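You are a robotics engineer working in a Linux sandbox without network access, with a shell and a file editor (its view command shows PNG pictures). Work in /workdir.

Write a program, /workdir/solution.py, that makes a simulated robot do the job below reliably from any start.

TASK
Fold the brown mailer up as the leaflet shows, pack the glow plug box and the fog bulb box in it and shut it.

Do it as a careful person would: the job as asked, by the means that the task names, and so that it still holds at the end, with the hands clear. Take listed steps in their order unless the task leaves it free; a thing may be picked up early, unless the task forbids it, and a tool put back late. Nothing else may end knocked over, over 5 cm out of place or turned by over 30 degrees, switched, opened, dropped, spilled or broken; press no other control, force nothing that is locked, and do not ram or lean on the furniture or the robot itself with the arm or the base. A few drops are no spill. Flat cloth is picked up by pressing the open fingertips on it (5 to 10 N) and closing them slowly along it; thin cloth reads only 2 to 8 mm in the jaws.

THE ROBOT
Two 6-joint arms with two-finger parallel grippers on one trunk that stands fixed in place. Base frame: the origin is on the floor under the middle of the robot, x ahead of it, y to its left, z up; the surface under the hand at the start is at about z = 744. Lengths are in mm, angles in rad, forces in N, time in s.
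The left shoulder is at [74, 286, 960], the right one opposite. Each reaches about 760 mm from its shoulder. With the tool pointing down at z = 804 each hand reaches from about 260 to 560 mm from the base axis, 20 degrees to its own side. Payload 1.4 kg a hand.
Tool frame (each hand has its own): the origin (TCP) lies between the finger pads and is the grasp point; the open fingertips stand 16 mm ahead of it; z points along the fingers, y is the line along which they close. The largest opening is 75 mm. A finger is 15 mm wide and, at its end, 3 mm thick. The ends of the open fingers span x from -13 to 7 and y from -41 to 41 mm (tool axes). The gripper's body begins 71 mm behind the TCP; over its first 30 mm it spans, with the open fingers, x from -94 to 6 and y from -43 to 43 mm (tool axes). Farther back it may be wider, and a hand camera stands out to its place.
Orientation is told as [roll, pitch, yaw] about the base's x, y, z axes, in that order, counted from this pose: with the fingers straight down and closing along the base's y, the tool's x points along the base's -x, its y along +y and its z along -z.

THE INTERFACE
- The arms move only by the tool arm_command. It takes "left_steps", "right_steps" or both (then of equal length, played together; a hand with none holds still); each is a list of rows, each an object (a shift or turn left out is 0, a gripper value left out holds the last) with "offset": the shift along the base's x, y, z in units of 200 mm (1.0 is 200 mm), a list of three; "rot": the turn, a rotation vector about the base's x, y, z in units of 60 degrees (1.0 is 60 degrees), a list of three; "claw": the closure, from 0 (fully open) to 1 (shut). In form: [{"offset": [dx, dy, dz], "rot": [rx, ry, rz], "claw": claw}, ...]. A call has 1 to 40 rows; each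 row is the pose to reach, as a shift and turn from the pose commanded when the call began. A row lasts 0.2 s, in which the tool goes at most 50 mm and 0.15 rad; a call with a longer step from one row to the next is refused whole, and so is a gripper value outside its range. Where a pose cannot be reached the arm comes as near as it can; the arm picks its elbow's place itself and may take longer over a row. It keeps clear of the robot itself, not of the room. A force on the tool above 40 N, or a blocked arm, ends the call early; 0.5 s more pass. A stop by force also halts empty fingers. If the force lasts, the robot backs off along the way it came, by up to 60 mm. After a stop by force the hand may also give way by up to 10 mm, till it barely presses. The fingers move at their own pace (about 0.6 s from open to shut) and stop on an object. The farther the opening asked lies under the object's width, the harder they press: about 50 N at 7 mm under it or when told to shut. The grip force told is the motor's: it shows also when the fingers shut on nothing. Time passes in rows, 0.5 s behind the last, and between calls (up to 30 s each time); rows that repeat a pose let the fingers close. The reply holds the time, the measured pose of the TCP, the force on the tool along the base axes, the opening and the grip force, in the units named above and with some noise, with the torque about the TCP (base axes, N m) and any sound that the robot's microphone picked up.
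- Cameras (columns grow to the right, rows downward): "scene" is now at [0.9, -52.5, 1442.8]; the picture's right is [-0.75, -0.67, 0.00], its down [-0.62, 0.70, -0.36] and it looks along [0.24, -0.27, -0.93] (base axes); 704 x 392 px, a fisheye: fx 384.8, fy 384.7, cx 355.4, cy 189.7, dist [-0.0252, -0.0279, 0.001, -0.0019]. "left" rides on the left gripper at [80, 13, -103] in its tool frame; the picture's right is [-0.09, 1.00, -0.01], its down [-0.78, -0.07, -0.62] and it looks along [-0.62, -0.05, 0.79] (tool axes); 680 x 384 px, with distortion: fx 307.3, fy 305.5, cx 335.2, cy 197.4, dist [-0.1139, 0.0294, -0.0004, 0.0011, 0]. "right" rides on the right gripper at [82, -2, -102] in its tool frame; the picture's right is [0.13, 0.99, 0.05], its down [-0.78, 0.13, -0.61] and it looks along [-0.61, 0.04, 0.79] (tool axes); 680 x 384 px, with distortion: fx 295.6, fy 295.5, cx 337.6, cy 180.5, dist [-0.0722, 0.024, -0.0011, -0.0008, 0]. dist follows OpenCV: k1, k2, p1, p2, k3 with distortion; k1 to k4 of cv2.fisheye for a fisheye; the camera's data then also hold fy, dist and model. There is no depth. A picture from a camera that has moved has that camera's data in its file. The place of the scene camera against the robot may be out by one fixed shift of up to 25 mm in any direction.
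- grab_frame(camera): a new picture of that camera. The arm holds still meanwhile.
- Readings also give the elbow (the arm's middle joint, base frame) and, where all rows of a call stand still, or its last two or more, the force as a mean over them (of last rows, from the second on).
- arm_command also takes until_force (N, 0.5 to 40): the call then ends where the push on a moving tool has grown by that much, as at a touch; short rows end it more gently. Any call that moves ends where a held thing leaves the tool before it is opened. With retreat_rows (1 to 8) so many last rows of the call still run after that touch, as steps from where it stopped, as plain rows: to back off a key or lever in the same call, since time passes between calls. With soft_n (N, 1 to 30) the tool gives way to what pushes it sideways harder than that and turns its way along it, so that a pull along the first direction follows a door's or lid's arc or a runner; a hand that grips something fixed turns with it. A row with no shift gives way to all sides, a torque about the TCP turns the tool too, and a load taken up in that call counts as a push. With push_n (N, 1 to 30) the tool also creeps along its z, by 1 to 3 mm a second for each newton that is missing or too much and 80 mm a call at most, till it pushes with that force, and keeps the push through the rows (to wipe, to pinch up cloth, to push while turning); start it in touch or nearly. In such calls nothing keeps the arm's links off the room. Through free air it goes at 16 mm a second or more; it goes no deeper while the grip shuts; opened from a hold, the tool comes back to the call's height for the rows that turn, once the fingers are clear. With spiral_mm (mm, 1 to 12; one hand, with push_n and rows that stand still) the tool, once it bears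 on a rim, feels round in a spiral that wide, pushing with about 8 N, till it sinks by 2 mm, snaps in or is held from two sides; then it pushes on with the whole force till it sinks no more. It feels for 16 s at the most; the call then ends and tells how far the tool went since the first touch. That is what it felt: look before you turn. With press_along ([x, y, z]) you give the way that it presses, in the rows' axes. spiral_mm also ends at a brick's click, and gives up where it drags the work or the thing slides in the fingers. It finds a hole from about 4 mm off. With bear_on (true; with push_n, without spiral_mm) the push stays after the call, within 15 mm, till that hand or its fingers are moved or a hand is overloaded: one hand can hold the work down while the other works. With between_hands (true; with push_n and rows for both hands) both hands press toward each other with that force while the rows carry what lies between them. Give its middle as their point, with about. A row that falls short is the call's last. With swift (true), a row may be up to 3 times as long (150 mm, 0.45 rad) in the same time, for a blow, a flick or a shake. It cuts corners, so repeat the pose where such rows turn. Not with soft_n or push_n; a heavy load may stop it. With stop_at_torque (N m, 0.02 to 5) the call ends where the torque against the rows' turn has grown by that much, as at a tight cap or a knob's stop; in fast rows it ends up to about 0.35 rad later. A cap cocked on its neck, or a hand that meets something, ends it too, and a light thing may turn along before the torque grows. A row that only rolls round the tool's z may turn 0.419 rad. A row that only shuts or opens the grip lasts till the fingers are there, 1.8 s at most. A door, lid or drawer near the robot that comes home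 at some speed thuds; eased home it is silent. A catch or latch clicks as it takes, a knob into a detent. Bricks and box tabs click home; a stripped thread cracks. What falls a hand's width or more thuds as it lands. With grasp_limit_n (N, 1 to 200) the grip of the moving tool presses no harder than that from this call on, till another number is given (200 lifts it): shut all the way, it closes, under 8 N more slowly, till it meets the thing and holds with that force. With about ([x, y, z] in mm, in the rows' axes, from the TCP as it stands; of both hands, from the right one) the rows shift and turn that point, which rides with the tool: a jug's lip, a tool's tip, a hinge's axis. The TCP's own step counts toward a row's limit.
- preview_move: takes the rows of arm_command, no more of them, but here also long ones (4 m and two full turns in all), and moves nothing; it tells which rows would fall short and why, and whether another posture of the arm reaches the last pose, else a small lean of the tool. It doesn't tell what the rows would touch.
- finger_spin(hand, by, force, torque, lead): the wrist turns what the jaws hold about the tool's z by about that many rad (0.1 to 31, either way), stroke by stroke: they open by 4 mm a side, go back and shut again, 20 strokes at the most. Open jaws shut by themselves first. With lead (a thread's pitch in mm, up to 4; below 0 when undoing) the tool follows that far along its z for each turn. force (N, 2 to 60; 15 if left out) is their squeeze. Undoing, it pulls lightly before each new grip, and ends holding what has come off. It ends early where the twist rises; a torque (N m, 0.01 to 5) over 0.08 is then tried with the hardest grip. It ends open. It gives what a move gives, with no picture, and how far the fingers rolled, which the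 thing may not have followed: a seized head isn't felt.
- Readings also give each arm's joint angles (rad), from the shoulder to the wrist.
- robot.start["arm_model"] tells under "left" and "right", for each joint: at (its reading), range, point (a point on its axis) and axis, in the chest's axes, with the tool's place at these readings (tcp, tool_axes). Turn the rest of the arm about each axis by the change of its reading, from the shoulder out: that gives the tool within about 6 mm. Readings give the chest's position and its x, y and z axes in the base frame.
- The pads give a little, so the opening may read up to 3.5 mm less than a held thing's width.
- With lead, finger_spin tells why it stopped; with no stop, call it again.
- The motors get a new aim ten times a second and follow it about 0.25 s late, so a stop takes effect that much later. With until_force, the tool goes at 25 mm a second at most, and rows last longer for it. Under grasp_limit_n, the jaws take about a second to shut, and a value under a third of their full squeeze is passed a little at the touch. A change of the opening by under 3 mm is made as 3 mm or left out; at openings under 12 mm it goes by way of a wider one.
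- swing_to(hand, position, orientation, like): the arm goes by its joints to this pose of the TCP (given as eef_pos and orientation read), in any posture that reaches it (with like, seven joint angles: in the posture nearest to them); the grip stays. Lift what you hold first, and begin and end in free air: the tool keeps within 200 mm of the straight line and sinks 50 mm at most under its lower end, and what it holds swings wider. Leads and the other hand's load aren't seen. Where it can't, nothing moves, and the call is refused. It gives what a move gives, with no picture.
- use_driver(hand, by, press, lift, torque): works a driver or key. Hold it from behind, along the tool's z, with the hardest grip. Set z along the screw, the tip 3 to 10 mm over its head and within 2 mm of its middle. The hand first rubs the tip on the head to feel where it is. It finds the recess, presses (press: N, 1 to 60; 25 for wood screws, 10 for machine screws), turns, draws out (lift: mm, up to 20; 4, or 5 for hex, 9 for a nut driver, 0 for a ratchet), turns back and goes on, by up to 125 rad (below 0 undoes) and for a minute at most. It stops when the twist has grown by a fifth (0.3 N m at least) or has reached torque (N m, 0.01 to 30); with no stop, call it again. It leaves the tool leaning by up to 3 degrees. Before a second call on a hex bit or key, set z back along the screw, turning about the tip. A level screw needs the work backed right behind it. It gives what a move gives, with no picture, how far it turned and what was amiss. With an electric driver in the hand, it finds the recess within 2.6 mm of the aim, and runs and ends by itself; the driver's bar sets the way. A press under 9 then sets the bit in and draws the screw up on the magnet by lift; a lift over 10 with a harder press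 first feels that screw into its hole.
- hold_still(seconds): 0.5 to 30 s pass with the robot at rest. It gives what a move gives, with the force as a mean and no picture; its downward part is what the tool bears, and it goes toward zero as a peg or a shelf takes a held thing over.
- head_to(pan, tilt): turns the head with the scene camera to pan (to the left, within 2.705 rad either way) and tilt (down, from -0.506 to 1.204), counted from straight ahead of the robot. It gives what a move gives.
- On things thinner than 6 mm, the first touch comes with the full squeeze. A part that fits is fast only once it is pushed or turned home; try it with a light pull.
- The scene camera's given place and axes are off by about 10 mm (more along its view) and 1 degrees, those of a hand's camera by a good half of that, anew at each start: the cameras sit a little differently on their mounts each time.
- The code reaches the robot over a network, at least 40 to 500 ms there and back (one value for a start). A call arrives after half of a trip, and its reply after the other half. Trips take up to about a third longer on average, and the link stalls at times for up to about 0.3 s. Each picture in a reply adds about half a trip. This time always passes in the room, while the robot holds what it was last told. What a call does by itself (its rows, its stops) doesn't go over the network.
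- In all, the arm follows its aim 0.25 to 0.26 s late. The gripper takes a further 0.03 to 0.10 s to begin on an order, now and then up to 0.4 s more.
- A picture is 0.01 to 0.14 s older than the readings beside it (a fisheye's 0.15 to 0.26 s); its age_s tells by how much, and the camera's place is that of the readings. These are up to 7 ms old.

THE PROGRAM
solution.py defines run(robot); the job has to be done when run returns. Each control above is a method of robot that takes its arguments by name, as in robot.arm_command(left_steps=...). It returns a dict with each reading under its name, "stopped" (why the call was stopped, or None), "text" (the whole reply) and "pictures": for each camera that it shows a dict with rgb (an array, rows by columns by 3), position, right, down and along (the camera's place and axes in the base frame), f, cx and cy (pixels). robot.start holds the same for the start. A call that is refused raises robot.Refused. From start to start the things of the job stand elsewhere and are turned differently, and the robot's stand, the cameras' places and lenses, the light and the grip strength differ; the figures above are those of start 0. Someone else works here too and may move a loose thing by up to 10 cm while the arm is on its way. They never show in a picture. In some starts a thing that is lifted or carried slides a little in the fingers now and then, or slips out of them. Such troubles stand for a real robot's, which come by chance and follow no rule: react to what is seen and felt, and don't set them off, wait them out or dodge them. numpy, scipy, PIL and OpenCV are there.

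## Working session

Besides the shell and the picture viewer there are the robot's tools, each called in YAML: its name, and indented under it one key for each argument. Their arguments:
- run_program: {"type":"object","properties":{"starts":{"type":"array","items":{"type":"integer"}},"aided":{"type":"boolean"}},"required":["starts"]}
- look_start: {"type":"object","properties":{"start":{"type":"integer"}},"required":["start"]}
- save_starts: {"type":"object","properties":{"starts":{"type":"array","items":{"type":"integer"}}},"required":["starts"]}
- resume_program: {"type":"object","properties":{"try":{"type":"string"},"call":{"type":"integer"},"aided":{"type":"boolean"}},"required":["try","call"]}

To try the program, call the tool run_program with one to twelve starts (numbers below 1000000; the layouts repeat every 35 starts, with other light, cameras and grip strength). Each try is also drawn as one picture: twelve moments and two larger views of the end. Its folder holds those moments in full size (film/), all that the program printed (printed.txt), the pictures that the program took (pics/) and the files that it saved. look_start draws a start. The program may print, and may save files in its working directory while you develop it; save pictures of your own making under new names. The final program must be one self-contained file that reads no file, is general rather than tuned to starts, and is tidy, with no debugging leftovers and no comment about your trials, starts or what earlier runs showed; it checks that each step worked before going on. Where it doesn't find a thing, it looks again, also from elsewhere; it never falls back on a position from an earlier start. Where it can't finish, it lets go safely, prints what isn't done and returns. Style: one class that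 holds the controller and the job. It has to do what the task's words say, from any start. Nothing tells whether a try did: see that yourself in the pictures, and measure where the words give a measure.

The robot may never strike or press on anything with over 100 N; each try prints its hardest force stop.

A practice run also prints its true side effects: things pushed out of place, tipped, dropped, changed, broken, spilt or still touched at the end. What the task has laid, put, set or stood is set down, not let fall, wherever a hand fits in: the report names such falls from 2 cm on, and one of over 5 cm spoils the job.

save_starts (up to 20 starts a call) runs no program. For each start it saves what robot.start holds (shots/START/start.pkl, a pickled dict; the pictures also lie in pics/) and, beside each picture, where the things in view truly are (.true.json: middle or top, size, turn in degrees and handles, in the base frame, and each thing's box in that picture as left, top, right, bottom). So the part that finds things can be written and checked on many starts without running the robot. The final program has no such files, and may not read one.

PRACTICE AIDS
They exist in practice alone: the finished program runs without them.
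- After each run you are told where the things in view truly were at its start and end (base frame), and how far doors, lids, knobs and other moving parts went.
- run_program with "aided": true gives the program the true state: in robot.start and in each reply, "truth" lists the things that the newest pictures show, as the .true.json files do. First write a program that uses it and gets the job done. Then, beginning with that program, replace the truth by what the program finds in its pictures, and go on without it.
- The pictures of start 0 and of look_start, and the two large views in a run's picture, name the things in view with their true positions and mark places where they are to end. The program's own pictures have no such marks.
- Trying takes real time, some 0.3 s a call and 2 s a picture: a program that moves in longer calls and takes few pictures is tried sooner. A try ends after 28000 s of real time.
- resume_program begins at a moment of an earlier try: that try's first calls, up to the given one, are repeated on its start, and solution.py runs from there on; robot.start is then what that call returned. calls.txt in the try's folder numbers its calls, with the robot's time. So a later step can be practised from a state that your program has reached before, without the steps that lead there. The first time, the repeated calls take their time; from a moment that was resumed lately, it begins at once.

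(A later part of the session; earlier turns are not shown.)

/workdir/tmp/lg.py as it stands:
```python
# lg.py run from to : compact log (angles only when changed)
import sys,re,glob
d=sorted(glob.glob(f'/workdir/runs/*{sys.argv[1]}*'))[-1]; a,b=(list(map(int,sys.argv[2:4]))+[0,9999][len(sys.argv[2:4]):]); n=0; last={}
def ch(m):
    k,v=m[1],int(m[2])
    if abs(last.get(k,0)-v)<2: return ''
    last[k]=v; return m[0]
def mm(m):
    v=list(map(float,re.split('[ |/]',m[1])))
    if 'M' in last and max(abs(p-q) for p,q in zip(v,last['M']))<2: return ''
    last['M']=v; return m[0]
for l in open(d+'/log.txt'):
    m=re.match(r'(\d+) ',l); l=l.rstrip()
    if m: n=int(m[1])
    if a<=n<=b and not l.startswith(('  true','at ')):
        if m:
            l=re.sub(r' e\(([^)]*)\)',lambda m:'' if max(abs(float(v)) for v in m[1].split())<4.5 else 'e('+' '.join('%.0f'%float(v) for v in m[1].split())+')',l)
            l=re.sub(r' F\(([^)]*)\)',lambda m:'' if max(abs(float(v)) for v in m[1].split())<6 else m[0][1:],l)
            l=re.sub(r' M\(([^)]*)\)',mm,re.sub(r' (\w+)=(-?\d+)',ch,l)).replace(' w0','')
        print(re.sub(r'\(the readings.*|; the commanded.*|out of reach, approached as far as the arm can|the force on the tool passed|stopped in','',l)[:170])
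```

run_program:
  starts: [36,46,49,57,62,67]
  aided: true

```text
start 36: the program ran to its end; ended at 783 s after 326 calls; force stops 1, the hardest at 49 N; side effects: none; picture: runs/078_start36/film.png
truly, at the start (base frame, mm): brown mailer middle [331.0, -201.0, 740.0], turned 152.0 degrees; glow plug box middle [272.0, -552.0, 752.0], turned -102.0 degrees; brown mailer inside top [329.0, -204.0, 742.0], turned 152.0 degrees; fog bulb box middle [442.0, 83.0, 753.0], turned 148.0 degrees; brown mailer tuck flap middle [216.0, -414.0, 740.0], turned to -0.0 degrees (shut 90.0, open 0.0); brown mailer lid middle [253.0, -346.0, 740.0], turned to -0.0 degrees (shut 90.0, open 0.0); brown mailer left lid wing middle [346.0, -397.0, 740.0], turned to 0.0 degrees (shut 90.0, open 0.0); brown mailer back wall middle [292.0, -274.0, 740.0], turned to -0.0 degrees (shut 90.0, open 0.0); brown mailer left back ear middle [398.0, -329.0, 740.0], turned to 0.0 degrees (shut 90.0, open 0.0); brown mailer right back ear middle [187.0, -216.0, 740.0], turned to 0.0 degrees (shut 90.0, open 0.0)
truly, at the end (base frame, mm): brown mailer middle [332.0, -13.0, 740.0], turned -98.0 degrees; glow plug box middle [331.0, -35.0, 755.0], turned 86.0 degrees; brown mailer inside top [336.0, -13.0, 742.0], turned -98.0 degrees; fog bulb box middle [333.0, 39.0, 756.0], turned 170.0 degrees; brown mailer right lid wing middle [347.0, -101.0, 845.0], turned to 93.5 degrees (shut 90.0, open 0.0); brown mailer right wall top middle [319.0, -107.0, 794.0], turned to 83.0 degrees (shut 90.0, open 0.0); brown mailer right outer wall middle [318.0, -110.0, 767.0], turned to 89.5 degrees (shut 90.0, open 0.0); brown mailer right inner wall middle [319.0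, -103.0, 768.0], turned to 96.2 degrees (shut 90.0, open 0.0); brown mailer right back ear middle [350.0, -111.0, 765.0], turned to 89.5 degrees (shut 90.0, open 0.0); brown mailer left lid wing middle [371.0, 72.0, 845.0], turned to 84.2 degrees (shut 90.0, open 0.0); brown mailer left wall top middle [345.0, 82.0, 794.0], turned to 81.5 degrees (shut 90.0, open 0.0); brown mailer left outer wall middle [345.0, 85.0, 767.0], turned to 89.5 degrees (shut 90.0, open 0.0); brown mailer left inner wall middle [344.0, 78.0, 768.0], turned to 97.6 degrees (shut 90.0, open 0.0); brown mailer tuck flap middle [346.0, -15.0, 904.0], turned to 72.5 degrees (shut 90.0, open 0.0); brown mailer lid middle [377.0, -19.0, 847.0], turned to 8.5 degrees (shut 90.0, open 0.0); brown mailer front wall middle [275.0, -5.0, 766.0], turned to 89.5 degrees (shut 90.0, open 0.0)
truly, parts that move: brown mailer tuck flap turns from 90 (shut) to 0 (open) degrees: -0 at the start, -1.1 to 130.1 on the way, 72.5 at the end; brown mailer lid turns from 90 (shut) to 0 (open) degrees: -0 at the start, -6.6 to 17.1 on the way, 8.5 at the end; brown mailer left lid wing turns from 90 (shut) to 0 (open) degrees: 0 at the start, -0.2 to 172 on the way, 84.2 at the end; brown mailer back wall turns from 90 (shut) to 0 (open) degrees: -0 at the start, -0.2 to 91.4 on the way, 91.2 at the end; brown mailer left back ear turns from 90 (shut) to 0 (open) degrees: 0 at the start, -1.3 to 172 on the way, 89.5 at the end; brown mailer right back ear turns from 90 (shut) to 0 (open) degrees: 0 at the start, -3.6 to 172 on the way, 89.5 at the end; brown mailer left outer wall turns from 90 (shut) to 0 (open) degrees: -0 at the start, -0 to 90.6 on the way, 89.5 at the end; brown mailer right outer wall turns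 from 90 (shut) to 0 (open) degrees: -0 at the start, -0.1 to 90.6 on the way, 89.5 at the end

start 46: the program ran to its end; ended at 733 s after 310 calls; force stops 0; side effects: none; picture: runs/078_start46/film.png
truly, at the start (base frame, mm): brown mailer middle [488.0, -73.0, 734.0], turned 25.0 degrees; glow plug box middle [489.0, 276.0, 746.0], turned 76.0 degrees; brown mailer inside top [487.0, -69.0, 735.0], turned 25.0 degrees; fog bulb box middle [549.0, -307.0, 746.0], turned -48.0 degrees; brown mailer left lid wing middle [323.0, 34.0, 734.0], turned to 0.0 degrees (shut 90.0, open 0.0); brown mailer tuck flap middle [388.0, 148.0, 734.0], turned to -0.0 degrees (shut 90.0, open 0.0); brown mailer lid middle [420.0, 77.0, 734.0], turned to -0.0 degrees (shut 90.0, open 0.0); brown mailer left back ear middle [345.0, -48.0, 734.0], turned to 0.0 degrees (shut 90.0, open 0.0); brown mailer back wall middle [454.0, 3.0, 734.0], turned to -0.0 degrees (shut 90.0, open 0.0); brown mailer right lid wing middle [516.0, 122.0, 734.0], turned to 0.0 degrees (shut 90.0, open 0.0); brown mailer left outer wall middle [374.0, -124.0, 734.0], turned to -0.0 degrees (shut 90.0, open 0.0); brown mailer left wall top middle [347.0, -137.0, 734.0], turned to 0.0 degrees (shut 90.0, open 0.0); brown mailer right back ear middle [563.0, 51.0, 734.0], turned to 0.0 degrees (shut 90.0, open 0.0); brown mailer left inner wall middle [321.0, -149.0, 734.0], turned to 0.0 degrees (shut 90.0, open 0.0); brown mailer right outer wall middle [602.0, -21.0, 734.0], turned to -0.0 degrees (shut 90.0, open 0.0); brown mailer left front ear middle [413.0, -197.0, 734.0], turned to -0.0 degrees (shut 90.0, open 0.0)
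truly, at the end (base frame, mm): brown mailer middle [394.0, 26.0, 734.0], turned -113.0 degrees; glow plug box middle [415.0, 38.0, 749.0], turned -111.0 degrees; brown mailer inside top [398.0, 24.0, 735.0], turned -113.0 degrees; fog bulb box middle [382.0, -33.0, 749.0], turned -23.0 degrees; brown mailer right lid wing middle [389.0, -65.0, 840.0], turned to 93.8 degrees (shut 90.0, open 0.0); brown mailer left wall top middle [431.0, 114.0, 787.0], turned to 83.9 degrees (shut 90.0, open 0.0); brown mailer right wall top middle [357.0, -62.0, 787.0], turned to 81.2 degrees (shut 90.0, open 0.0); brown mailer left lid wing middle [456.0, 96.0, 840.0], turned to 85.7 degrees (shut 90.0, open 0.0); brown mailer left outer wall middle [432.0, 117.0, 761.0], turned to 89.5 degrees (shut 90.0, open 0.0); brown mailer left inner wall middle [429.0, 110.0, 762.0], turned to 95.2 degrees (shut 90.0, open 0.0); brown mailer right outer wall middle [356.0, -65.0, 761.0], turned to 89.5 degrees (shut 90.0, open 0.0); brown mailer right back ear middle [386.0, -74.0, 759.0], turned to 89.5 degrees (shut 90.0, open 0.0); brown mailer right inner wall middle [359.0, -58.0, 762.0], turned to 97.9 degrees (shut 90.0, open 0.0); brown mailer front wall middle [342.0, 48.0, 760.0], turned to 89.5 degrees (shut 90.0, open 0.0); brown mailer tuck flap middle [412.0, 18.0, 899.0], turned to 73.9 degrees (shut 90.0, open 0.0)
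truly, parts that move: brown mailer left lid wing turns from 90 (shut) to 0 (open) degrees: 0 at the start, 0 to 172 on the way, 85.7 at the end; brown mailer tuck flap turns from 90 (shut) to 0 (open) degrees: -0 at the start, -1.5 to 128.7 on the way, 73.9 at the end; brown mailer lid turns from 90 (shut) to 0 (open) degrees: -0 at the start, -10.9 to 14.5 on the way, 5.8 at the end; brown mailer left back ear turns from 90 (shut) to 0 (open) degrees: 0 at the start, -2.8 to 172 on the way, 89.5 at the end; brown mailer back wall turns from 90 (shut) to 0 (open) degrees: -0 at the start, -0.4 to 91.4 on the way, 91 at the end; brown mailer right lid wing turns from 90 (shut) to 0 (open) degrees: 0 at the start, -1.4 to 172 on the way, 93.8 at the end; brown mailer left outer wall turns from 90 (shut) to 0 (open) degrees: -0 at the start, -0 to 90.6 on the way, 89.5 at the end; brown mailer left wall top turns from 90 (shut) to 0 (open) degrees: 0 at the start, 0 to 98.4 on the way, 83.9 at the end

start 49: the program ran to its end; ended at 783 s after 318 calls; force stops 0; side effects: none; picture: runs/078_start49/film.png
truly, at the start (base frame, mm): brown mailer middle [501.0, 24.0, 741.0], turned 11.0 degrees; glow plug box middle [425.0, 344.0, 752.0], turned 22.0 degrees; brown mailer inside top [501.0, 28.0, 742.0], turned 11.0 degrees; fog bulb box middle [317.0, -209.0, 753.0], turned 98.0 degrees; brown mailer left inner wall middle [321.0, -12.0, 741.0], turned to 0.0 degrees (shut 90.0, open 0.0); brown mailer left wall top middle [350.0, -6.0, 741.0], turned to 0.0 degrees (shut 90.0, open 0.0); brown mailer left outer wall middle [379.0, 0.0, 741.0], turned to -0.0 degrees (shut 90.0, open 0.0); brown mailer left front ear middle [400.0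, -79.0, 741.0], turned to -0.0 degrees (shut 90.0, open 0.0); brown mailer left back ear middle [368.0, 81.0, 741.0], turned to 0.0 degrees (shut 90.0, open 0.0); brown mailer front wall middle [518.0, -57.0, 741.0], turned to 0.0 degrees (shut 90.0, open 0.0); brown mailer left lid wing middle [364.0, 166.0, 741.0], turned to 0.0 degrees (shut 90.0, open 0.0); brown mailer back wall middle [485.0, 106.0, 741.0], turned to -0.0 degrees (shut 90.0, open 0.0); brown mailer tuck flap middle [453.0, 262.0, 741.0], turned to -0.0 degrees (shut 90.0, open 0.0); brown mailer lid middle [469.0, 186.0, 741.0], turned to -0.0 degrees (shut 90.0, open 0.0); brown mailer right front ear middle [635.0, -32.0, 741.0], turned to -0.0 degrees (shut 90.0, open 0.0); brown mailer right outer wall middle [624.0, 49.0, 741.0], turned to -0.0 degrees (shut 90.0, open 0.0)
truly, at the end (base frame, mm): brown mailer middle [386.0, 8.0, 741.0], turned -107.0 degrees; glow plug box middle [398.0, 29.0, 755.0], turned -104.0 degrees; brown mailer inside top [389.0, 7.0, 742.0], turned -107.0 degrees; fog bulb box middle [384.0, -41.0, 756.0], turned -14.0 degrees; brown mailer right lid wing middle [392.0, -83.0, 849.0], turned to 95.1 degrees (shut 90.0, open 0.0); brown mailer right wall top middle [358.0, -83.0, 794.0], turned to 81.3 degrees (shut 90.0, open 0.0); brown mailer left wall top middle [413.0, 100.0, 794.0], turned to 82.4 degrees (shut 90.0, open 0.0); brown mailer left lid wing middle [442.0, 84.0, 849.0], turned to 84.1 degrees (shut 90.0, open 0.0); brown mailer right outer wall middle [357.0, -86.0, 768.0], turned to 89.5 degrees (shut 90.0, open 0.0); brown mailer left outer wall middle [414.0, 103.0, 768.0], turned to 89.5 degrees (shut 90.0, open 0.0); brown mailer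 right inner wall middle [360.0, -79.0, 769.0], turned to 97.8 degrees (shut 90.0, open 0.0); brown mailer left inner wall middle [412.0, 96.0, 769.0], turned to 96.8 degrees (shut 90.0, open 0.0); brown mailer front wall middle [331.0, 24.0, 767.0], turned to 89.5 degrees (shut 90.0, open 0.0); brown mailer tuck flap middle [410.0, 1.0, 908.0], turned to 72.8 degrees (shut 90.0, open 0.0)
truly, parts that move: brown mailer left inner wall turns from 90 (shut) to 0 (open) degrees: 0 at the start, 0 to 110.1 on the way, 96.8 at the end; brown mailer left wall top turns from 90 (shut) to 0 (open) degrees: 0 at the start, 0 to 98.4 on the way, 82.4 at the end; brown mailer left outer wall turns from 90 (shut) to 0 (open) degrees: -0 at the start, -0 to 90.5 on the way, 89.5 at the end; brown mailer left front ear turns from 90 (shut) to 0 (open) degrees: -0 at the start, -0 to 172 on the way, 89.5 at the end; brown mailer left back ear turns from 90 (shut) to 0 (open) degrees: 0 at the start, -1.3 to 172 on the way, 89.5 at the end; brown mailer front wall turns from 90 (shut) to 0 (open) degrees: 0 at the start, 0 to 89.5 on the way, 89.5 at the end; brown mailer left lid wing turns from 90 (shut) to 0 (open) degrees: 0 at the start, 0 to 172 on the way, 84.1 at the end; brown mailer back wall turns from 90 (shut) to 0 (open) degrees: -0 at the start, -0.3 to 91.5 on the way, 91.1 at the end

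start 57: the program ran to its end; ended at 525 s after 222 calls; force stops 1, the hardest at 40 N; side effects: none; picture: runs/078_start57/film.png
truly, at the start (base frame, mm): brown mailer middle [457.0, 199.0, 734.0], turned -179.0 degrees; glow plug box middle [381.0, 423.0, 746.0], turned -67.0 degrees; brown mailer inside top [457.0, 195.0, 735.0], turned -179.0 degrees; fog bulb box middle [614.0, -132.0, 746.0], turned 68.0 degrees; brown mailer right front ear middle [336.0, 278.0, 734.0], turned to -0.0 degrees (shut 90.0, open 0.0); brown mailer front wall middle [455.0, 282.0, 734.0], turned to 0.0 degrees (shut 90.0, open 0.0); brown mailer tuck flap middle [463.0, -43.0, 734.0], turned to -0.0 degrees (shut 90.0, open 0.0)
truly, at the end (base frame, mm): brown mailer middle [430.0, 5.0, 734.0], turned -88.0 degrees; glow plug box middle [381.0, 423.0, 746.0], turned -67.0 degrees; brown mailer inside top [434.0, 5.0, 735.0], turned -88.0 degrees; fog bulb box middle [498.0, -393.0, 746.0], turned 1.0 degrees; brown mailer right inner wall middle [435.0, -164.0, 782.0], turned to 0.7 degrees (shut 90.0, open 0.0); brown mailer right wall top middle [434.0, -140.0, 765.0], turned to 0.7 degrees (shut 90.0, open 0.0); brown mailer right lid wing middle [515.0, -99.0, 840.0], turned to 0.0 degrees (shut 90.0, open 0.0); brown mailer right outer wall middle [433.0, -115.0, 749.0], turned to 33.7 degrees (shut 90.0, open 0.0); brown mailer right front ear middle [380.0, -91.0, 769.0], turned to 90.3 degrees (shut 90.0, open 0.0); brown mailer right back ear middle [470.0, -88.0, 764.0], turned to 90.2 degrees (shut 90.0, open 0.0); brown mailer left wall top middle [427.0, 136.0, 779.0], turned to 36.4 degrees (shut 90.0, open 0.0); brown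 mailer left inner wall middle [427.0, 113.0, 795.0], turned to 63.2 degrees (shut 90.0, open 0.0); brown mailer left front ear middle [374.0, 101.0, 769.0], turned to 84.8 degrees (shut 90.0, open 0.0); brown mailer lid middle [512.0, 7.0, 839.0], turned to -2.7 degrees (shut 90.0, open 0.0); brown mailer left outer wall middle [427.0, 120.0, 755.0], turned to 52.1 degrees (shut 90.0, open 0.0); brown mailer tuck flap middle [532.0, 8.0, 914.0], turned to -1.3 degrees (shut 90.0, open 0.0)
truly, parts that move: brown mailer right front ear turns from 90 (shut) to 0 (open) degrees: -0 at the start, -0 to 172 on the way, 90.3 at the end; brown mailer front wall turns from 90 (shut) to 0 (open) degrees: 0 at the start, 0 to 88.2 on the way, 50.9 at the end; brown mailer tuck flap turns from 90 (shut) to 0 (open) degrees: -0 at the start, -1.3 to 1.4 on the way, -1.3 at the end; brown mailer right inner wall turns from 90 (shut) to 0 (open) degrees: -0 at the start, -0 to 5.1 on the way, 0.7 at the end; brown mailer right wall top turns from 90 (shut) to 0 (open) degrees: -0 at the start, -0 to 6.1 on the way, 0.7 at the end; brown mailer right outer wall turns from 90 (shut) to 0 (open) degrees: -0 at the start, -0.1 to 83.1 on the way, 33.7 at the end; brown mailer right back ear turns from 90 (shut) to 0 (open) degrees: 0 at the start, -3.8 to 172 on the way, 90.2 at the end; brown mailer left front ear turns from 90 (shut) to 0 (open) degrees: -0 at the start, -0 to 172 on the way, 84.8 at the end

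start 62: the program ran to its end; ended at 773 s after 338 calls; force stops 0; side effects: none; picture: runs/078_start62/film.png
truly, at the start (base frame, mm): brown mailer middle [409.0, -192.0, 739.0], turned -101.0 degrees; glow plug box middle [550.0, 66.0, 750.0], turned -171.0 degrees; brown mailer inside top [413.0, -192.0, 740.0], turned -101.0 degrees; fog bulb box middle [222.0, -417.0, 751.0], turned 56.0 degrees; brown mailer right front ear middle [305.0, -293.0, 739.0], turned to -0.0 degrees (shut 90.0, open 0.0); brown mailer front wall middle [327.0, -176.0, 739.0], turned to 0.0 degrees (shut 90.0, open 0.0); brown mailer right outer wall middle [384.0, -314.0, 739.0], turned to -0.0 degrees (shut 90.0, open 0.0); brown mailer right wall top middle [378.0, -344.0, 739.0], turned to 0.0 degrees (shut 90.0, open 0.0); brown mailer right inner wall middle [373.0, -372.0, 739.0], turned to 0.0 degrees (shut 90.0, open 0.0); brown mailer right back ear middle [465.0, -325.0, 739.0], turned to 0.0 degrees (shut 90.0, open 0.0); brown mailer back wall middle [490.0, -208.0, 739.0], turned to -0.0 degrees (shut 90.0, open 0.0); brown mailer left front ear middle [352.0, -58.0, 739.0], turned to -0.0 degrees (shut 90.0, open 0.0); brown mailer left outer wall middle [433.0, -69.0, 739.0], turned to -0.0 degrees (shut 90.0, open 0.0); brown mailer right lid wing middle [550.0, -328.0, 739.0], turned to 0.0 degrees (shut 90.0, open 0.0); brown mailer left wall top middle [439.0, -40.0, 739.0], turned to 0.0 degrees (shut 90.0, open 0.0); brown mailer lid middle [570.0, -224.0, 739.0], turned to -0.0 degrees (shut 90.0, open 0.0)
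truly, at the end (base frame, mm): brown mailer middle [387.0, 10.0, 739.0], turned -107.0 degrees; glow plug box middle [395.0, 28.0, 753.0], turned 75.0 degrees; brown mailer inside top [391.0, 9.0, 740.0], turned -107.0 degrees; fog bulb box middle [379.0, -41.0, 754.0], turned 166.0 degrees; brown mailer right lid wing middle [393.0, -82.0, 847.0], turned to 93.7 degrees (shut 90.0, open 0.0); brown mailer right wall top middle [359.0, -81.0, 792.0], turned to 85.2 degrees (shut 90.0, open 0.0); brown mailer left front ear middle [385.0, 110.0, 764.0], turned to 89.5 degrees (shut 90.0, open 0.0); brown mailer left wall top middle [415.0, 101.0, 792.0], turned to 81.8 degrees (shut 90.0, open 0.0); brown mailer right outer wall middle [358.0, -84.0, 766.0], turned to 89.5 degrees (shut 90.0, open 0.0); brown mailer left lid wing middle [444.0, 84.0, 847.0], turned to 87.6 degrees (shut 90.0, open 0.0); brown mailer right inner wall middle [360.0, -77.0, 766.0], turned to 94.0 degrees (shut 90.0, open 0.0); brown mailer right back ear middle [389.0, -90.0, 764.0], turned to 89.5 degrees (shut 90.0, open 0.0); brown mailer left outer wall middle [416.0, 104.0, 766.0], turned to 89.5 degrees (shut 90.0, open 0.0); brown mailer left inner wall middle [414.0, 97.0, 767.0], turned to 97.3 degrees (shut 90.0, open 0.0); brown mailer tuck flap middle [411.0, 3.0, 907.0], turned to 71.9 degrees (shut 90.0, open 0.0); brown mailer front wall middle [333.0, 27.0, 765.0], turned to 89.5 degrees (shut 90.0, open 0.0)
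truly, parts that move: brown mailer right front ear turns from 90 (shut) to 0 (open) degrees: -0 at the start, -0 to 172 on the way, 89.5 at the end; brown mailer front wall turns from 90 (shut) to 0 (open) degrees: 0 at the start, 0 to 89.5 on the way, 89.5 at the end; brown mailer right outer wall turns from 90 (shut) to 0 (open) degrees: -0 at the start, -0.1 to 90.5 on the way, 89.5 at the end; brown mailer right wall top turns from 90 (shut) to 0 (open) degrees: 0 at the start, -0.1 to 97.3 on the way, 85.2 at the end; brown mailer right inner wall turns from 90 (shut) to 0 (open) degrees: 0 at the start, 0 to 100.3 on the way, 94 at the end; brown mailer right back ear turns from 90 (shut) to 0 (open) degrees: 0 at the start, -3.4 to 172 on the way, 89.5 at the end; brown mailer back wall turns from 90 (shut) to 0 (open) degrees: -0 at the start, -0.2 to 91.4 on the way, 91.1 at the end; brown mailer left front ear turns from 90 (shut) to 0 (open) degrees: -0 at the start, -0 to 172 on the way, 89.5 at the end

start 67: the program ran to its end; ended at 715 s after 311 calls; force stops 0; side effects: none; picture: runs/078_start67/film.png
truly, at the start (base frame, mm): brown mailer middle [285.0, 114.0, 748.0], turned -76.0 degrees; glow plug box middle [276.0, 411.0, 759.0], turned -169.0 degrees; brown mailer inside top [289.0, 115.0, 749.0], turned -76.0 degrees; fog bulb box middle [336.0, -245.0, 761.0], turned -42.0 degrees; brown mailer right front ear middle [235.0, -22.0, 748.0], turned to -0.0 degrees (shut 90.0, open 0.0); brown mailer right wall top middle [322.0, -37.0, 748.0], turned to 0.0 degrees (shut 90.0, open 0.0); brown mailer right outer wall middle [315.0, -8.0, 748.0], turned to -0.0 degrees (shut 90.0, open 0.0); brown mailer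 left back ear middle [336.0, 249.0, 748.0], turned to 0.0 degrees (shut 90.0, open 0.0); brown mailer right inner wall middle [329.0, -65.0, 748.0], turned to 0.0 degrees (shut 90.0, open 0.0); brown mailer left outer wall middle [256.0, 235.0, 748.0], turned to -0.0 degrees (shut 90.0, open 0.0); brown mailer left wall top middle [249.0, 264.0, 748.0], turned to 0.0 degrees (shut 90.0, open 0.0); brown mailer left inner wall middle [242.0, 292.0, 748.0], turned to 0.0 degrees (shut 90.0, open 0.0); brown mailer left lid wing middle [421.0, 256.0, 748.0], turned to 0.0 degrees (shut 90.0, open 0.0); brown mailer right back ear middle [393.0, 17.0, 748.0], turned to 0.0 degrees (shut 90.0, open 0.0); brown mailer left front ear middle [178.0, 210.0, 748.0], turned to -0.0 degrees (shut 90.0, open 0.0); brown mailer back wall middle [366.0, 133.0, 748.0], turned to -0.0 degrees (shut 90.0, open 0.0)
truly, at the end (base frame, mm): brown mailer middle [390.0, 29.0, 748.0], turned -113.0 degrees; glow plug box middle [396.0, 46.0, 762.0], turned 72.0 degrees; brown mailer inside top [393.0, 27.0, 749.0], turned -113.0 degrees; fog bulb box middle [375.0, -19.0, 764.0], turned -19.0 degrees; brown mailer left front ear middle [398.0, 129.0, 773.0], turned to 89.5 degrees (shut 90.0, open 0.0); brown mailer left wall top middle [427.0, 116.0, 801.0], turned to 82.6 degrees (shut 90.0, open 0.0); brown mailer right lid wing middle [386.0, -63.0, 856.0], turned to 93.5 degrees (shut 90.0, open 0.0); brown mailer left lid wing middle [456.0, 97.0, 856.0], turned to 85.5 degrees (shut 90.0, open 0.0); brown mailer left outer wall middle [429.0, 119.0, 775.0], turned to 89.5 degrees (shut 90.0, open 0.0); brown mailer left inner wall middle [426.0, 113.0, 776.0], turned to 96.6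 degrees (shut 90.0, open 0.0); brown mailer right wall top middle [352.0, -59.0, 801.0], turned to 83.6 degrees (shut 90.0, open 0.0); brown mailer right outer wall middle [351.0, -62.0, 775.0], turned to 89.5 degrees (shut 90.0, open 0.0); brown mailer front wall middle [338.0, 51.0, 774.0], turned to 89.5 degrees (shut 90.0, open 0.0); brown mailer tuck flap middle [415.0, 18.0, 916.0], turned to 73.4 degrees (shut 90.0, open 0.0)
truly, parts that move: brown mailer right front ear turns from 90 (shut) to 0 (open) degrees: -0 at the start, -0 to 172 on the way, 89.5 at the end; brown mailer right wall top turns from 90 (shut) to 0 (open) degrees: 0 at the start, -0.1 to 97.1 on the way, 83.6 at the end; brown mailer right outer wall turns from 90 (shut) to 0 (open) degrees: -0 at the start, -0.1 to 90.5 on the way, 89.5 at the end; brown mailer left back ear turns from 90 (shut) to 0 (open) degrees: 0 at the start, -1.3 to 172 on the way, 89.5 at the end; brown mailer right inner wall turns from 90 (shut) to 0 (open) degrees: 0 at the start, 0 to 108.5 on the way, 95.6 at the end; brown mailer left outer wall turns from 90 (shut) to 0 (open) degrees: -0 at the start, -0 to 90.6 on the way, 89.5 at the end; brown mailer left wall top turns from 90 (shut) to 0 (open) degrees: 0 at the start, 0 to 98.4 on the way, 82.6 at the end; brown mailer left inner wall turns from 90 (shut) to 0 (open) degrees: 0 at the start, 0 to 109.5 on the way, 96.6 at the end
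```

```bash
cd /workdir && for s in 36 46 67; do echo "== $s"; python3 tmp/lg.py 078_start$s | sed -n '/# shut_lid/,$p'; done; for s in 36 46 49 57 62 67; do echo == $s; python3 tmp/lg.py 078_start$s | grep -E "!!" | grep -v click; done; python3 tmp/lg.py 078_start57 | sed -n '/# fold_ears/,$p' | tail -48
```

```text
== 36
# shut_lid
319 l(37 1 203) r(85 -2 119)
320 l(-35 2 77) r(-8 -9 70) M(-78 4 4|-12/0) L=9 T=100
321 l(-85 2 102)e(-6 2 -4) r(-9 -10 61) M(-83 5 4|-12/0) T=73
322 r(-8 -2 83)e(-2 -2 -5) M(-86 6 4|-11/0)
323 l(-62 308 150)e(-4 6 -6) r(-123 -269 150) M(-92 6 4|-14/0)
325 l(-171 393 225)e(-6 3 -4) w75 r(-62 -400 225) w75 M(-13 -2 4|-0/0)
t= 782.6
== 46
# shut_lid
303 l(40 1 204) r(87 -2 118)F(-6 -1 1)
304 l(-33 2 80) r(-9 -9 69) M(-56 15 0|-15/0) L=5 T=99
305 l(-83 2 105) r(-10 -11 60) M(-61 16 0|-16/0) T=74
306 r(-8 -2 83)
307 l(-157 270 150) r(-86 -305 150)
309 l(-292 287 228) w75 r(24 -448 228) w75 M(6 8 0|0/0)
t= 732.8
== 67
# shut_lid
304 l(40 1 204) r(86 -2 118)
305 l(-33 2 80) r(-9 -9 69) M(-65 7 1|-16/0) T=96
306 l(-83 2 105) r(-10 -11 60) M(-69 9 1|-16/0) L=2 T=73
307 r(-7 -2 83)
308 l(-163 261 150) r(-90 -314 150) M(-71 10 1|-16/0)
310 l(-293 280 214) w75 r(21 -456 214) w75 M(-0 1 1|0/0)
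t= 714.6
== 36
60 l(-185 -83 1)e(35 59 2)F(4 1 18) r(61 40 -3)e(7 -2 11) M(-33 -53 4|51/0)  !!  row 3 (left hand):  its limit at 49 N 
== 46
256 l(3 20 10)e(10 -4 6) w47 L=-11 !! the left forearm leant on something, up to 10 N
== 49
== 57
214 l(-7 95 10)e(11 -24 -1)F(-2 2 7) w13 M(2 -28 1|-0/0) F=83 liw=109 lwt=71 !!  row 1 (left hand):  its limit at 40 N 
== 62
== 67
184 r(-7 -188 8)
185 l(-60 64 27) w2 M(-4 1 2|0/1) F=86 riw=4 row=9 rwt=5
186 r(-8 -100 94) row=83
187 r(-8 -234 59) row=39
188 r(-122 -290 150)
# roll_sides
192 r(175 -63 132) M(-5 -2 2|-0/1)
193 r(125 -63 162) B=79
194 r(125 -153 163)
196 r(5 -95 56) w28
197 r(5 -95 19) w28
198 r(7 -95 18) w28 row=35
199 r(7 -95 18) w3
200 r(-34 -108 -18)e(35 11 22)F(-4 -1 24) w3 M(-6 0 1|1/0) B=83 F=88 rbe=89 rfe=89 row=23
201 r(-10 -100 -4)e(14 4 11)F(-2 -2 12) w2
202 l(-59 61 97) w36
203 l(-94 286 150) w36
204 l(2 63 173)
205 l(26 63 177) M(0 -0 1|-2/0) L=-4 row=25
206 l(26 163 177)
208 l(-8 182 29) M(-4 -2 1|-0/0)
209 l(-8 100 94) liw=2 low=86 lwt=3
210 l(-10 84 31) w38 liw=53 low=90 lwt=78 row=27
211 l(-7 95 10) w8 M(-5 -5 1|1/0) liw=112 lwt=68 rbe=91 rfe=91 row=29
212 r(-7 -212 127) w28
213 l(-22 108 -3)e(20 -38 9)F(0 5 23) w10 M(2 -31 1|1/0) liw=106 lwt=74
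214 l(-7 95 10)e(11 -24 -1)F(-2 2 7) w13 M(2 -28 1|-0/0) F=83 liw=109 lwt=71 !!  row 1 (left hand):  its limit at 40 N 
215 l(-22 108 -3)e(21 -35 7)F(-0 6 20) w11 M(5 -28 1|1/0) lwt=73 row=31
216 l(-7 95 10) w8 M(-10 -2 1|-0/0) liw=114 lwt=66
217 l(-22 108 -3)e(17 -36 7)F(-4 10 25) w11 M(-2 -28 1|-0/0) liw=110 lwt=70 row=33
218 l(-7 95 10) w8 M(-9 -1 1|-0/0) liw=113 lwt=67
219 l(-22 108 -3)e(16 -35 7)F(-3 11 25) w11 M(-2 -27 1|1/0) liw=109 lwt=71
220 l(-7 95 10) w8 M(-9 -1 2|-0/1) liw=114 lwt=66
221 l(-7 83 98)e(-5 0 -5) w75 M(-14 -6 1|1/0) B=78 F=51 lbe=89 lfe=85 liw=63 low=52 lwt=36
222 l(-108 281 150)e(-6 2 -6) w75
Traceback (most recent call last):
  File "solution.py", line 1319, in run
    try: j.main()
         ~~~~~~^^
  File "solution.py", line 1359, in main
    log('#',f); getattr(s,f)(); s.look()
                ~~~~~~~~~~~~^^
  File "solution.py", line 1211, in roll_sides
    if not self.lock_side('left'): raise Failure('left')
                                   ^^^^^^^^^^^^^^^^^^^^^
<run_path>.Failure: left

t= 525.0
```

```bash
cd /workdir && python3 tmp/lg.py 078_start46 290 304; ls runs/078_start46/film runs/078_start46/pics | tail -20; grep -E "^30[2-6]" runs/078_start46/calls.txt | cut -c1-150; for s in 36 46 49 57 62 67; do python3 tmp/lg.py 078_start$s | sed -n '/# roll_sides/,$p' | head -12 | grep -oE "[BF]=[0-9]+|r\(-34.*" | tr '\n' ' '; echo; done
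```

```text
290 r(39 -105 110) w2 M(8 7 0|0/0) lbe=90 liw=95 llw=172 low=90 lwt=84 L=4 rbe=90 riw=98 rlw=32 row=90 rwt=81 T=69
291 r(11 -148 125) w30 B=91
292 r(60 -127 110) w12
293 r(42 -77 112) w45 rlw=108
294 r(49 -58 109) w7 rlw=172
295 l(44 70 86)e(3 -8 17)F(-2 1 8) w6 r(43 -69 88)e(6 9 19)F(-2 -2 9) w6
296 l(61 138 110) w11 r(61 -138 110) w11 llw=104 rfe=90 rlw=94
297 l(54 166 124) r(54 -166 124)
299 l(-25 59 128) F=90
300 l(-30 69 128) llw=86 L=-2
301 l(-40 166 153)
# shut_lid
303 l(40 1 204) r(87 -2 118)F(-6 -1 1)
304 l(-33 2 80) r(-9 -9 69) M(-56 15 0|-15/0) L=5 T=99
290_left.json
290_left.png
291_scene.json
291_scene.png
297_scene.json
297_scene.png
301_scene.json
301_scene.png
313_scene.json
313_scene.png
324_scene.json
324_scene.png
336_scene.json
336_scene.png
340_scene.json
340_scene.png
346_scene.json
346_scene.png
348_scene.json
348_scene.png
302 708.1 s grab_frame
303 712.6 s arm_command
304 719.0 s arm_command
305 721.2 s arm_command
306 726.0 s arm_command
B=80 B=88 
B=79 B=89 F=87 
B=80 r(-34 -108 -18)e(31 11 21)F(-6 -3 26) w3 B=91 row=38 
B=79 r(-34 -108 -18)e(35 11 22)F(-4 -1 24) w3 M(-6 0 1|1/0) B=83 F=88 rbe=89 rfe=89 row=23 
B=79 r(-34 -108 -18)e(32 14 22)F(-4 -2 26) w3 B=90 rbe=91 rfe=91 
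B=79 B=88 F=89 
```

```bash
cd /workdir
for s in 36 46 49 57 62 67; do echo == $s; sed -n '/# roll_sides/,$p' runs/078_start$s/log.txt | sed -n 6,10p | sed -E 's/ (l[a-z]+|r[iw][a-z]+|rlw|T)=[-0-9]+//g' | cut -c1-150; done
```

```text
== 36
205 r(5 -95 19) e(-3.9 1.1 -0.3) F(1 0 2) w28 M(-14 0 4|0/0) F=86 rbe=90 rfe=92 row=32
206 r(9 -96 19) e(-3.6 0.0 -2.1) F(-2 -1 2) w28 M(-14 0 4|0/0) F=86 rbe=90 rfe=92 row=27
207 r(9 -96 19) e(-3.1 0.3 -1.7) F(0 -1 2) w3 M(-14 0 4|0/0) F=86 rbe=88 rfe=88 row=29
208 r(-33 -109 -17) e(31.6 10.9 17.6) F(-5 -1 27) w3 M(-14 0 4|0/0) F=86 rbe=91 rfe=91 row=29
209 r(-10 -100 -3) e(13.1 5.1 10.0) F(-7 -2 21) w2 M(-14 0 4|0/0) F=86 rbe=91 rfe=91 row=29
== 46
192 r(5 -95 19) e(0.3 0.2 0.1) F(-0 1 1) w28 M(9 6 1|1/2) B=79 F=85 rfe=91 row=35
193 r(5 -95 19) e(0.5 0.3 -0.1) F(-2 -2 2) w3 M(9 6 1|1/2) B=79 F=85 rfe=92 row=35
194 r(-32 -110 -17) e(30.1 13.8 20.7) F(-6 -2 26) w3 M(9 6 1|1/1) B=89 F=87 rfe=91 row=33
195 r(-9 -100 -3) e(11.0 4.9 9.8) F(-5 -2 16) w2 M(9 6 1|1/1) B=89 F=87 rfe=92 row=33
196 l(-59 61 97) e(0.7 1.5 -2.7) F(-0 1 -1) w36 M(9 6 0|1/0) B=89 F=87 rfe=91 row=33
== 49
198 r(5 -95 19) e(-0.5 0.6 1.3) F(-2 -0 1) w28 M(-2 -2 1|-0/0) B=79 F=86 rbe=92 rfe=92 row=40
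199 r(5 -95 19) e(-0.2 -0.1 1.3) F(-1 -1 1) w3 M(-2 -1 1|-0/0) B=79 F=86 rbe=92 rfe=92 row=40
200 r(-34 -108 -18) e(31.3 10.6 21.2) F(-6 -3 26) w3 M(-2 -1 1|-0/0) B=91 F=87 rbe=92 rfe=91 row=38
201 r(-10 -100 -4) e(11.0 3.6 11.0) F(-10 -3 21) w2 M(-2 -1 1|-0/0) B=91 F=87 rbe=92 rfe=91 row=38
202 l(-59 61 97) e(0.1 1.7 -2.1) F(1 -1 -0) w36 M(-2 -1 1|-0/0) B=91 F=87 rbe=92 rfe=92 row=38
== 57
197 r(5 -95 19) e(-1.7 -0.3 0.9) F(-2 0 0) w28 M(-4 -2 2|-0/1) F=86 rbe=91 rfe=91 row=39
198 r(7 -95 18) e(-2.2 -0.5 0.4) F(-2 -1 1) w28 M(-4 -2 2|-0/1) F=86 rbe=91 rfe=91 row=35
199 r(7 -95 18) e(-1.6 0.6 0.1) F(0 1 2) w3 M(-4 -2 2|-0/1) B=79 F=86 rbe=92 rfe=92 row=35
200 r(-34 -108 -18) e(34.6 11.3 22.0) F(-4 -1 24) w3 M(-6 0 1|1/0) B=83 F=88 rbe=89 rfe=89 row=23
201 r(-10 -100 -4) e(13.8 4.4 10.6) F(-2 -2 12) w2 M(-6 0 1|1/0) B=83 F=88 rbe=89 rfe=89 row=23
== 62
221 r(5 -95 19) e(-1.7 0.0 0.6) F(-1 -2 1) w28 M(13 2 0|-0/0) B=79 F=86 rbe=91 rfe=91 row=38
222 r(7 -95 18) e(-2.3 0.2 0.7) F(-1 -1 2) w28 M(13 2 0|-0/0) B=79 F=86 rbe=91 rfe=91 row=37
223 r(7 -95 18) e(-0.8 1.1 1.4) F(0 -0 1) w3 M(13 2 0|-0/0) B=79 F=86 rbe=93 rfe=93 row=37
224 r(-34 -108 -18) e(32.0 13.7 21.6) F(-4 -2 26) w3 M(13 3 0|-0/0) B=90 F=87 rbe=91 rfe=91 row=36
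225 r(-10 -100 -4) e(11.8 5.3 11.0) F(-5 -1 15) w2 M(13 3 0|-0/0) B=90 F=87 rbe=91 rfe=91 row=36
== 67
192 r(5 -95 19) e(-2.6 0.7 1.2) F(-1 -0 2) w28 M(0 1 1|-1/1) B=79 F=86 rbe=91 row=39
193 r(8 -96 18) e(-3.7 0.6 0.5) F(-2 -1 1) w28 M(0 1 1|-1/1) B=79 F=86 rbe=91 row=39
194 r(8 -96 18) e(-2.6 0.9 0.9) F(-0 -0 1) w3 M(0 1 1|-1/1) B=79 F=86 rbe=94 row=39
195 r(-32 -109 -17) e(32.6 12.9 21.7) F(-3 -2 22) w3 M(-2 2 1|0/0) B=88 F=89 rbe=92 row=38
196 r(-9 -100 -4) e(11.8 5.7 10.2) F(-5 -2 13) w2 M(-2 2 1|0/0) B=88 F=89 rbe=92 row=38
```

```bash
cd /workdir && grep -l "hold_still" runs/0*/calls.txt; for f in $(grep -l "hold_still" runs/0*/calls.txt); do d=$(dirname $f); grep -n "hold_still" $d/solution.py | cut -c1-260 | tail -4; done; for s in 36 46 49 57 62 67; do python3 tmp/lg.py 078_start$s | sed -n '/# set_back/,/# roll_sides/p' | grep -oE " B=[0-9]+" | tr '\n' ' '; echo; done
```

```text
runs/005_start10/calls.txt
runs/006_start10/calls.txt
runs/007_start10/calls.txt
runs/008_start10/calls.txt
runs/009_start10/calls.txt
runs/010_start10/calls.txt
runs/011_start10/calls.txt
runs/012_start10/calls.txt
35:        robot.hold_still(seconds=1)
44:        s.note(s.r.hold_still(seconds=t)); s.log(s.n,'hold',t,s.ang())
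44:        s.note(s.r.hold_still(seconds=t)); s.log(s.n,'hold',t,s.ang())
44:        s.note(s.r.hold_still(seconds=t)); s.log(s.n,'hold',t,s.ang())
44:        s.note(s.r.hold_still(seconds=t)); s.log(s.n,'hold',t,s.ang())
44:        s.note(s.r.hold_still(seconds=t)); s.log(s.n,'hold',t,s.ang())
44:        s.note(s.r.hold_still(seconds=t)); s.log(s.n,'hold',t,s.ang())
44:        s.note(s.r.hold_still(seconds=t)); s.log(s.n,'hold',t,s.ang())
 B=70  B=75  B=77  B=79  B=65  B=67  B=61 
 B=36  B=71  B=75  B=77  B=79  B=77  B=54  B=61  B=64  B=53  B=61 
 B=70  B=75  B=77  B=79  B=77  B=55  B=60  B=62  B=64  B=50  B=60 
 B=31  B=70  B=75  B=77  B=79  B=77  B=54  B=61  B=63  B=53  B=61 
 B=70  B=74  B=77  B=79  B=77  B=59  B=61  B=63  B=55  B=60 
 B=69  B=74  B=77  B=79  B=77  B=56  B=60  B=62  B=54  B=60 
```

```bash
cd /workdir && for r in 010 011 012; do echo == $r; grep -n -B1 -A1 "hold" runs/${r}_start10/log.txt | cut -c1-170 | tail -9; done; grep -n "wing" runs/061_start10/solution.py | tail -3 | cut -c1-200; python3 tmp/lg.py 060_start10 | grep lw= | cut -c1-120; python3 tmp/lg.py 061_start10 | grep -E "lw=|T=" | cut -c1-120
```

```text
== 010
--
35-31 r [341.4 -97.3 792.9] e [-3.  -2.7 -1.8] [-0.5  1.4  0.8] F [3.2, 2.1, -1.4] w 75.0  M[428.0, -84.0, 749.0] -89/0 fw=1
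36:32 hold 3 M[428.0, -84.0, 749.0] -89/0 fw=1
37-33 r [396.3 -97.3 790.1] e [-0.3  0.2 -1. ] [ 0.1  0.1 -0.1] F [-1.7, -1.0, -0.5] w 75.0  M[428.0, -84.0, 749.0] -89/0 fw=1
--
40-35 r [341.4 -97.3 792.9] e [-3.2 -1.2 -1.6] [-0.3  1.4  0.8] F [2.2, 0.6, -0.3] w 75.0  M[428.0, -84.0, 749.0] -89/0 fw=1
41:36 hold 3 M[428.0, -84.0, 749.0] -89/0 fw=1
42:37 hold 10 M[428.0, -84.0, 749.0] -89/0 fw=1
43:38 hold 30 M[428.0, -85.0, 749.0] -89/0 fw=1
== 011
40:43 hold 2 M[429.0, -74.0, 749.0] -90/0 riw=-1 row=50 rwt=16
41-44 r [ 429.3 -186.8  797.2] e [-2.1 -2.2 -3.4] [-0.7  0.1  0.4] F [3.0, -0.6, -2.3] w 75.0  M[429.0, -74.0, 749.0] -90/0 riw=-1 row=50 rwt=16
--
43-46 r [ 429.3 -211.8  785.2] e [ 1.  -1.1 -1.1] [-1.  -0.1 -0.2] F [-3.2, 2.4, 0.5] w 75.0  M[429.0, -74.0, 749.0] -90/0 riw=-1 row=61 rwt=-4
44:47 hold 2 M[429.0, -74.0, 749.0] -90/0 riw=-1 row=61 rwt=-4
45-48 r [ 429.3 -186.8  797.2] e [-2.7 -2.3 -3.7] [-0.6  0.2  0.3] F [2.2, -1.6, -0.6] w 75.0  M[429.0, -74.0, 749.0] -90/0 riw=-1 row=61 rwt=-4
46-50 r [ 429.3 -211.8  785.2] e [ 0.8 -0.3  0.5] [-0.2 -0.2 -0.3] F [-2.0, 1.0, 1.2] w 75.0  M[429.0, -74.0, 749.0] -90/0 riw=-1 row=61 rwt=-4
47:51 hold 10 M[429.0, -74.0, 749.0] -90/0 riw=-1 row=61 rwt=-4
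48:52 hold 30 M[429.0, -75.0, 749.0] -90/0 riw=-1 row=61 rwt=-4
== 012
16:17 hold 30 M[429.0, -76.0, 749.0] -90/0 riw=-1 row=137 rwt=-3
17-18 r [ 429.3 -208.6  775.2] e [ 0.1 -1.2 -1.2] [-0.6  0.2  0.3] F [-2.0, 1.3, 0.3] w 0.0  M[429.0, -76.0, 749.0] -90/0 riw=-1 row=80 rwt=-3
--
28-   !! ['stops so far: 2, the hardest at 54 N']
29:26 hold 30 M[433.0, -29.0, 749.0] -95/0 riw=-1 row=87
30-   !! ['stops so far: 2, the hardest at 54 N']
--
52-   !! ['stops so far: 2, the hardest at 54 N']
53:40 hold 30 M[433.0, -27.0, 749.0] -95/0 riw=1 row=84 rwt=-16
800:        return self.by_lid(hand, (160, 86.7 + out, inward), 68, opening, -1, (0, along, across), (swing, 0, 0))
863:LONG={k:{'front':'front wall','back':'back wall','flap':'tuck flap'}.get(k,k.replace('outer','outer wall').replace('inner','inner wall').replace('top','wall top').replace('wing','lid wing')) for k
878:        for h,p,F,L,n in (('left','flap',7,22,4),('left','wing',4,0,1)):
263 l(48 105 104)e(10 7 -5) w39 llw=26
264 l(54 55 102) w10 M(-11 -2 2|1/0) llw=172
266 l(52 109 102) w41 llw=90
267 l(54 55 102) w10 llw=172
268 l(52 109 102) w40 llw=95
269 l(54 55 102) w11 llw=172
270 l(52 109 102) w41 llw=97
252 l(-14 10 155)e(11 -8 7) w46 M(-13 -4 2|2/0) L=22 T=64
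253 l(16 11 134)e(-7 -4 -0) w49 T=120
254 l(27 1 124) w11 M(-11 -2 2|1/0) L=20 T=169
256 l(4 1 159)e(-9 4 -2) w50 T=66
257 l(27 1 124)e(-11 10 -8) w41 M(-9 -1 2|-1/0) L=18 T=123
258 l(4 1 159)e(-11 8 -4)F(-6 3 -3) w52 M(-22 4 5|-0/2) L=14 T=67
259 l(27 1 124)e(-12 10 -9)F(-6 2 0) w42 M(-18 0 11|-1/9) L=28 T=121
260 l(4 1 159)e(-12 7 -2) w50 M(-25 4 7|1/3) L=18 T=58
261 l(27 1 124)e(-13 9 -8)F(-7 1 1) w41 M(-21 2 11|-0/8) L=25 T=122
262 l(4 1 159)e(-11 6 -3) w50 M(-23 2 7|-0/3) L=18 T=59
263 l(-1 1 205) w25 M(-21 1 4|1/1) T=69 !!  row 3 (left hand): the held thing left the tool
270 l(46 68 110)e(-18 63 14) w46 llw=-4 !! left hand : row 2 (row 2: joint 4 at its end (1 is at the shoulder); short by
271 l(55 52 104) M(-19 -10 41|-3/41) llw=-8 L=39 rlw=-2
273 l(48 94 104)e(-17 -8 7) w48 M(-18 -9 42|-3/43) llw=-19 L=41 !! left hand : row 11 (row 11: joint 4 at its end (1 is 
274 l(56 139 103)e(-24 -52 7) w36 llw=-11 !! left hand : row 1 (row 1: joint 4 at its end (1 is at the shoulder); short 
276 l(31 117 110)e(-3 -26 -1) w24 llw=-9 !! left hand : row 1 (row 1: joint 4 at its end (1 is at the shoulder); short b
```

```bash
cd /workdir && grep -oE "^[0-9]+ (hold [0-9]+)?|row=[0-9]+|!!.*" runs/012_start10/log.txt | cut -c1-40 | tr '\n' ' ' | cut -c1-1500; echo; for r in 008 009 010; do grep -oE "(hold [0-9]+)|fw=[0-9]+" runs/${r}_start10/log.txt | uniq | tr '\n' ' ' | cut -c1-500; echo; done
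```

```text
1  row=56 2  row=56 3  row=56 5  row=88 6  row=74 7  row=88 8 hold 30 row=88 9  row=74 10  row=118 11  row=74 12  row=137 13  row=76 14  row=138 15  row=78 16  row=137 17 hold 30 row=137 18  row=80 19  row=142 20  row=82 21  row=143 22  row=84 !! ['stops so far: 1, the hardest at 54  23  row=142 !! ['stops so far: 2, the hardest at 54  24  row=141 !! ['stops so far: 2, the hardest at 54  25  row=87 !! ['stops so far: 2, the hardest at 54  26 hold 30 row=87 !! ['stops so far: 2, the hardest at 54  27  row=84 !! ['stops so far: 2, the hardest at 54  29  row=121 !! ['stops so far: 2, the hardest at 54  30  row=84 !! ['stops so far: 2, the hardest at 54  31  row=84 !! ['stops so far: 2, the hardest at 54  33  row=84 !! ['stops so far: 2, the hardest at 54  34  row=84 !! ['stops so far: 2, the hardest at 54  35  row=84 !! ['stops so far: 2, the hardest at 54  36  row=84 !! ['stops so far: 2, the hardest at 54  37  row=84 !! ['stops so far: 2, the hardest at 54  38  row=84 !! ['stops so far: 2, the hardest at 54  39  row=84 !! ['stops so far: 2, the hardest at 54  40 hold 30 row=84 

hold 2 hold 10 

hold 3 hold 10 hold 30 

fw=4 fw=1 hold 3 fw=1 hold 3 fw=1 hold 3 fw=1 hold 3 fw=1 hold 3 fw=1 hold 10 fw=1 hold 30 fw=1 
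```

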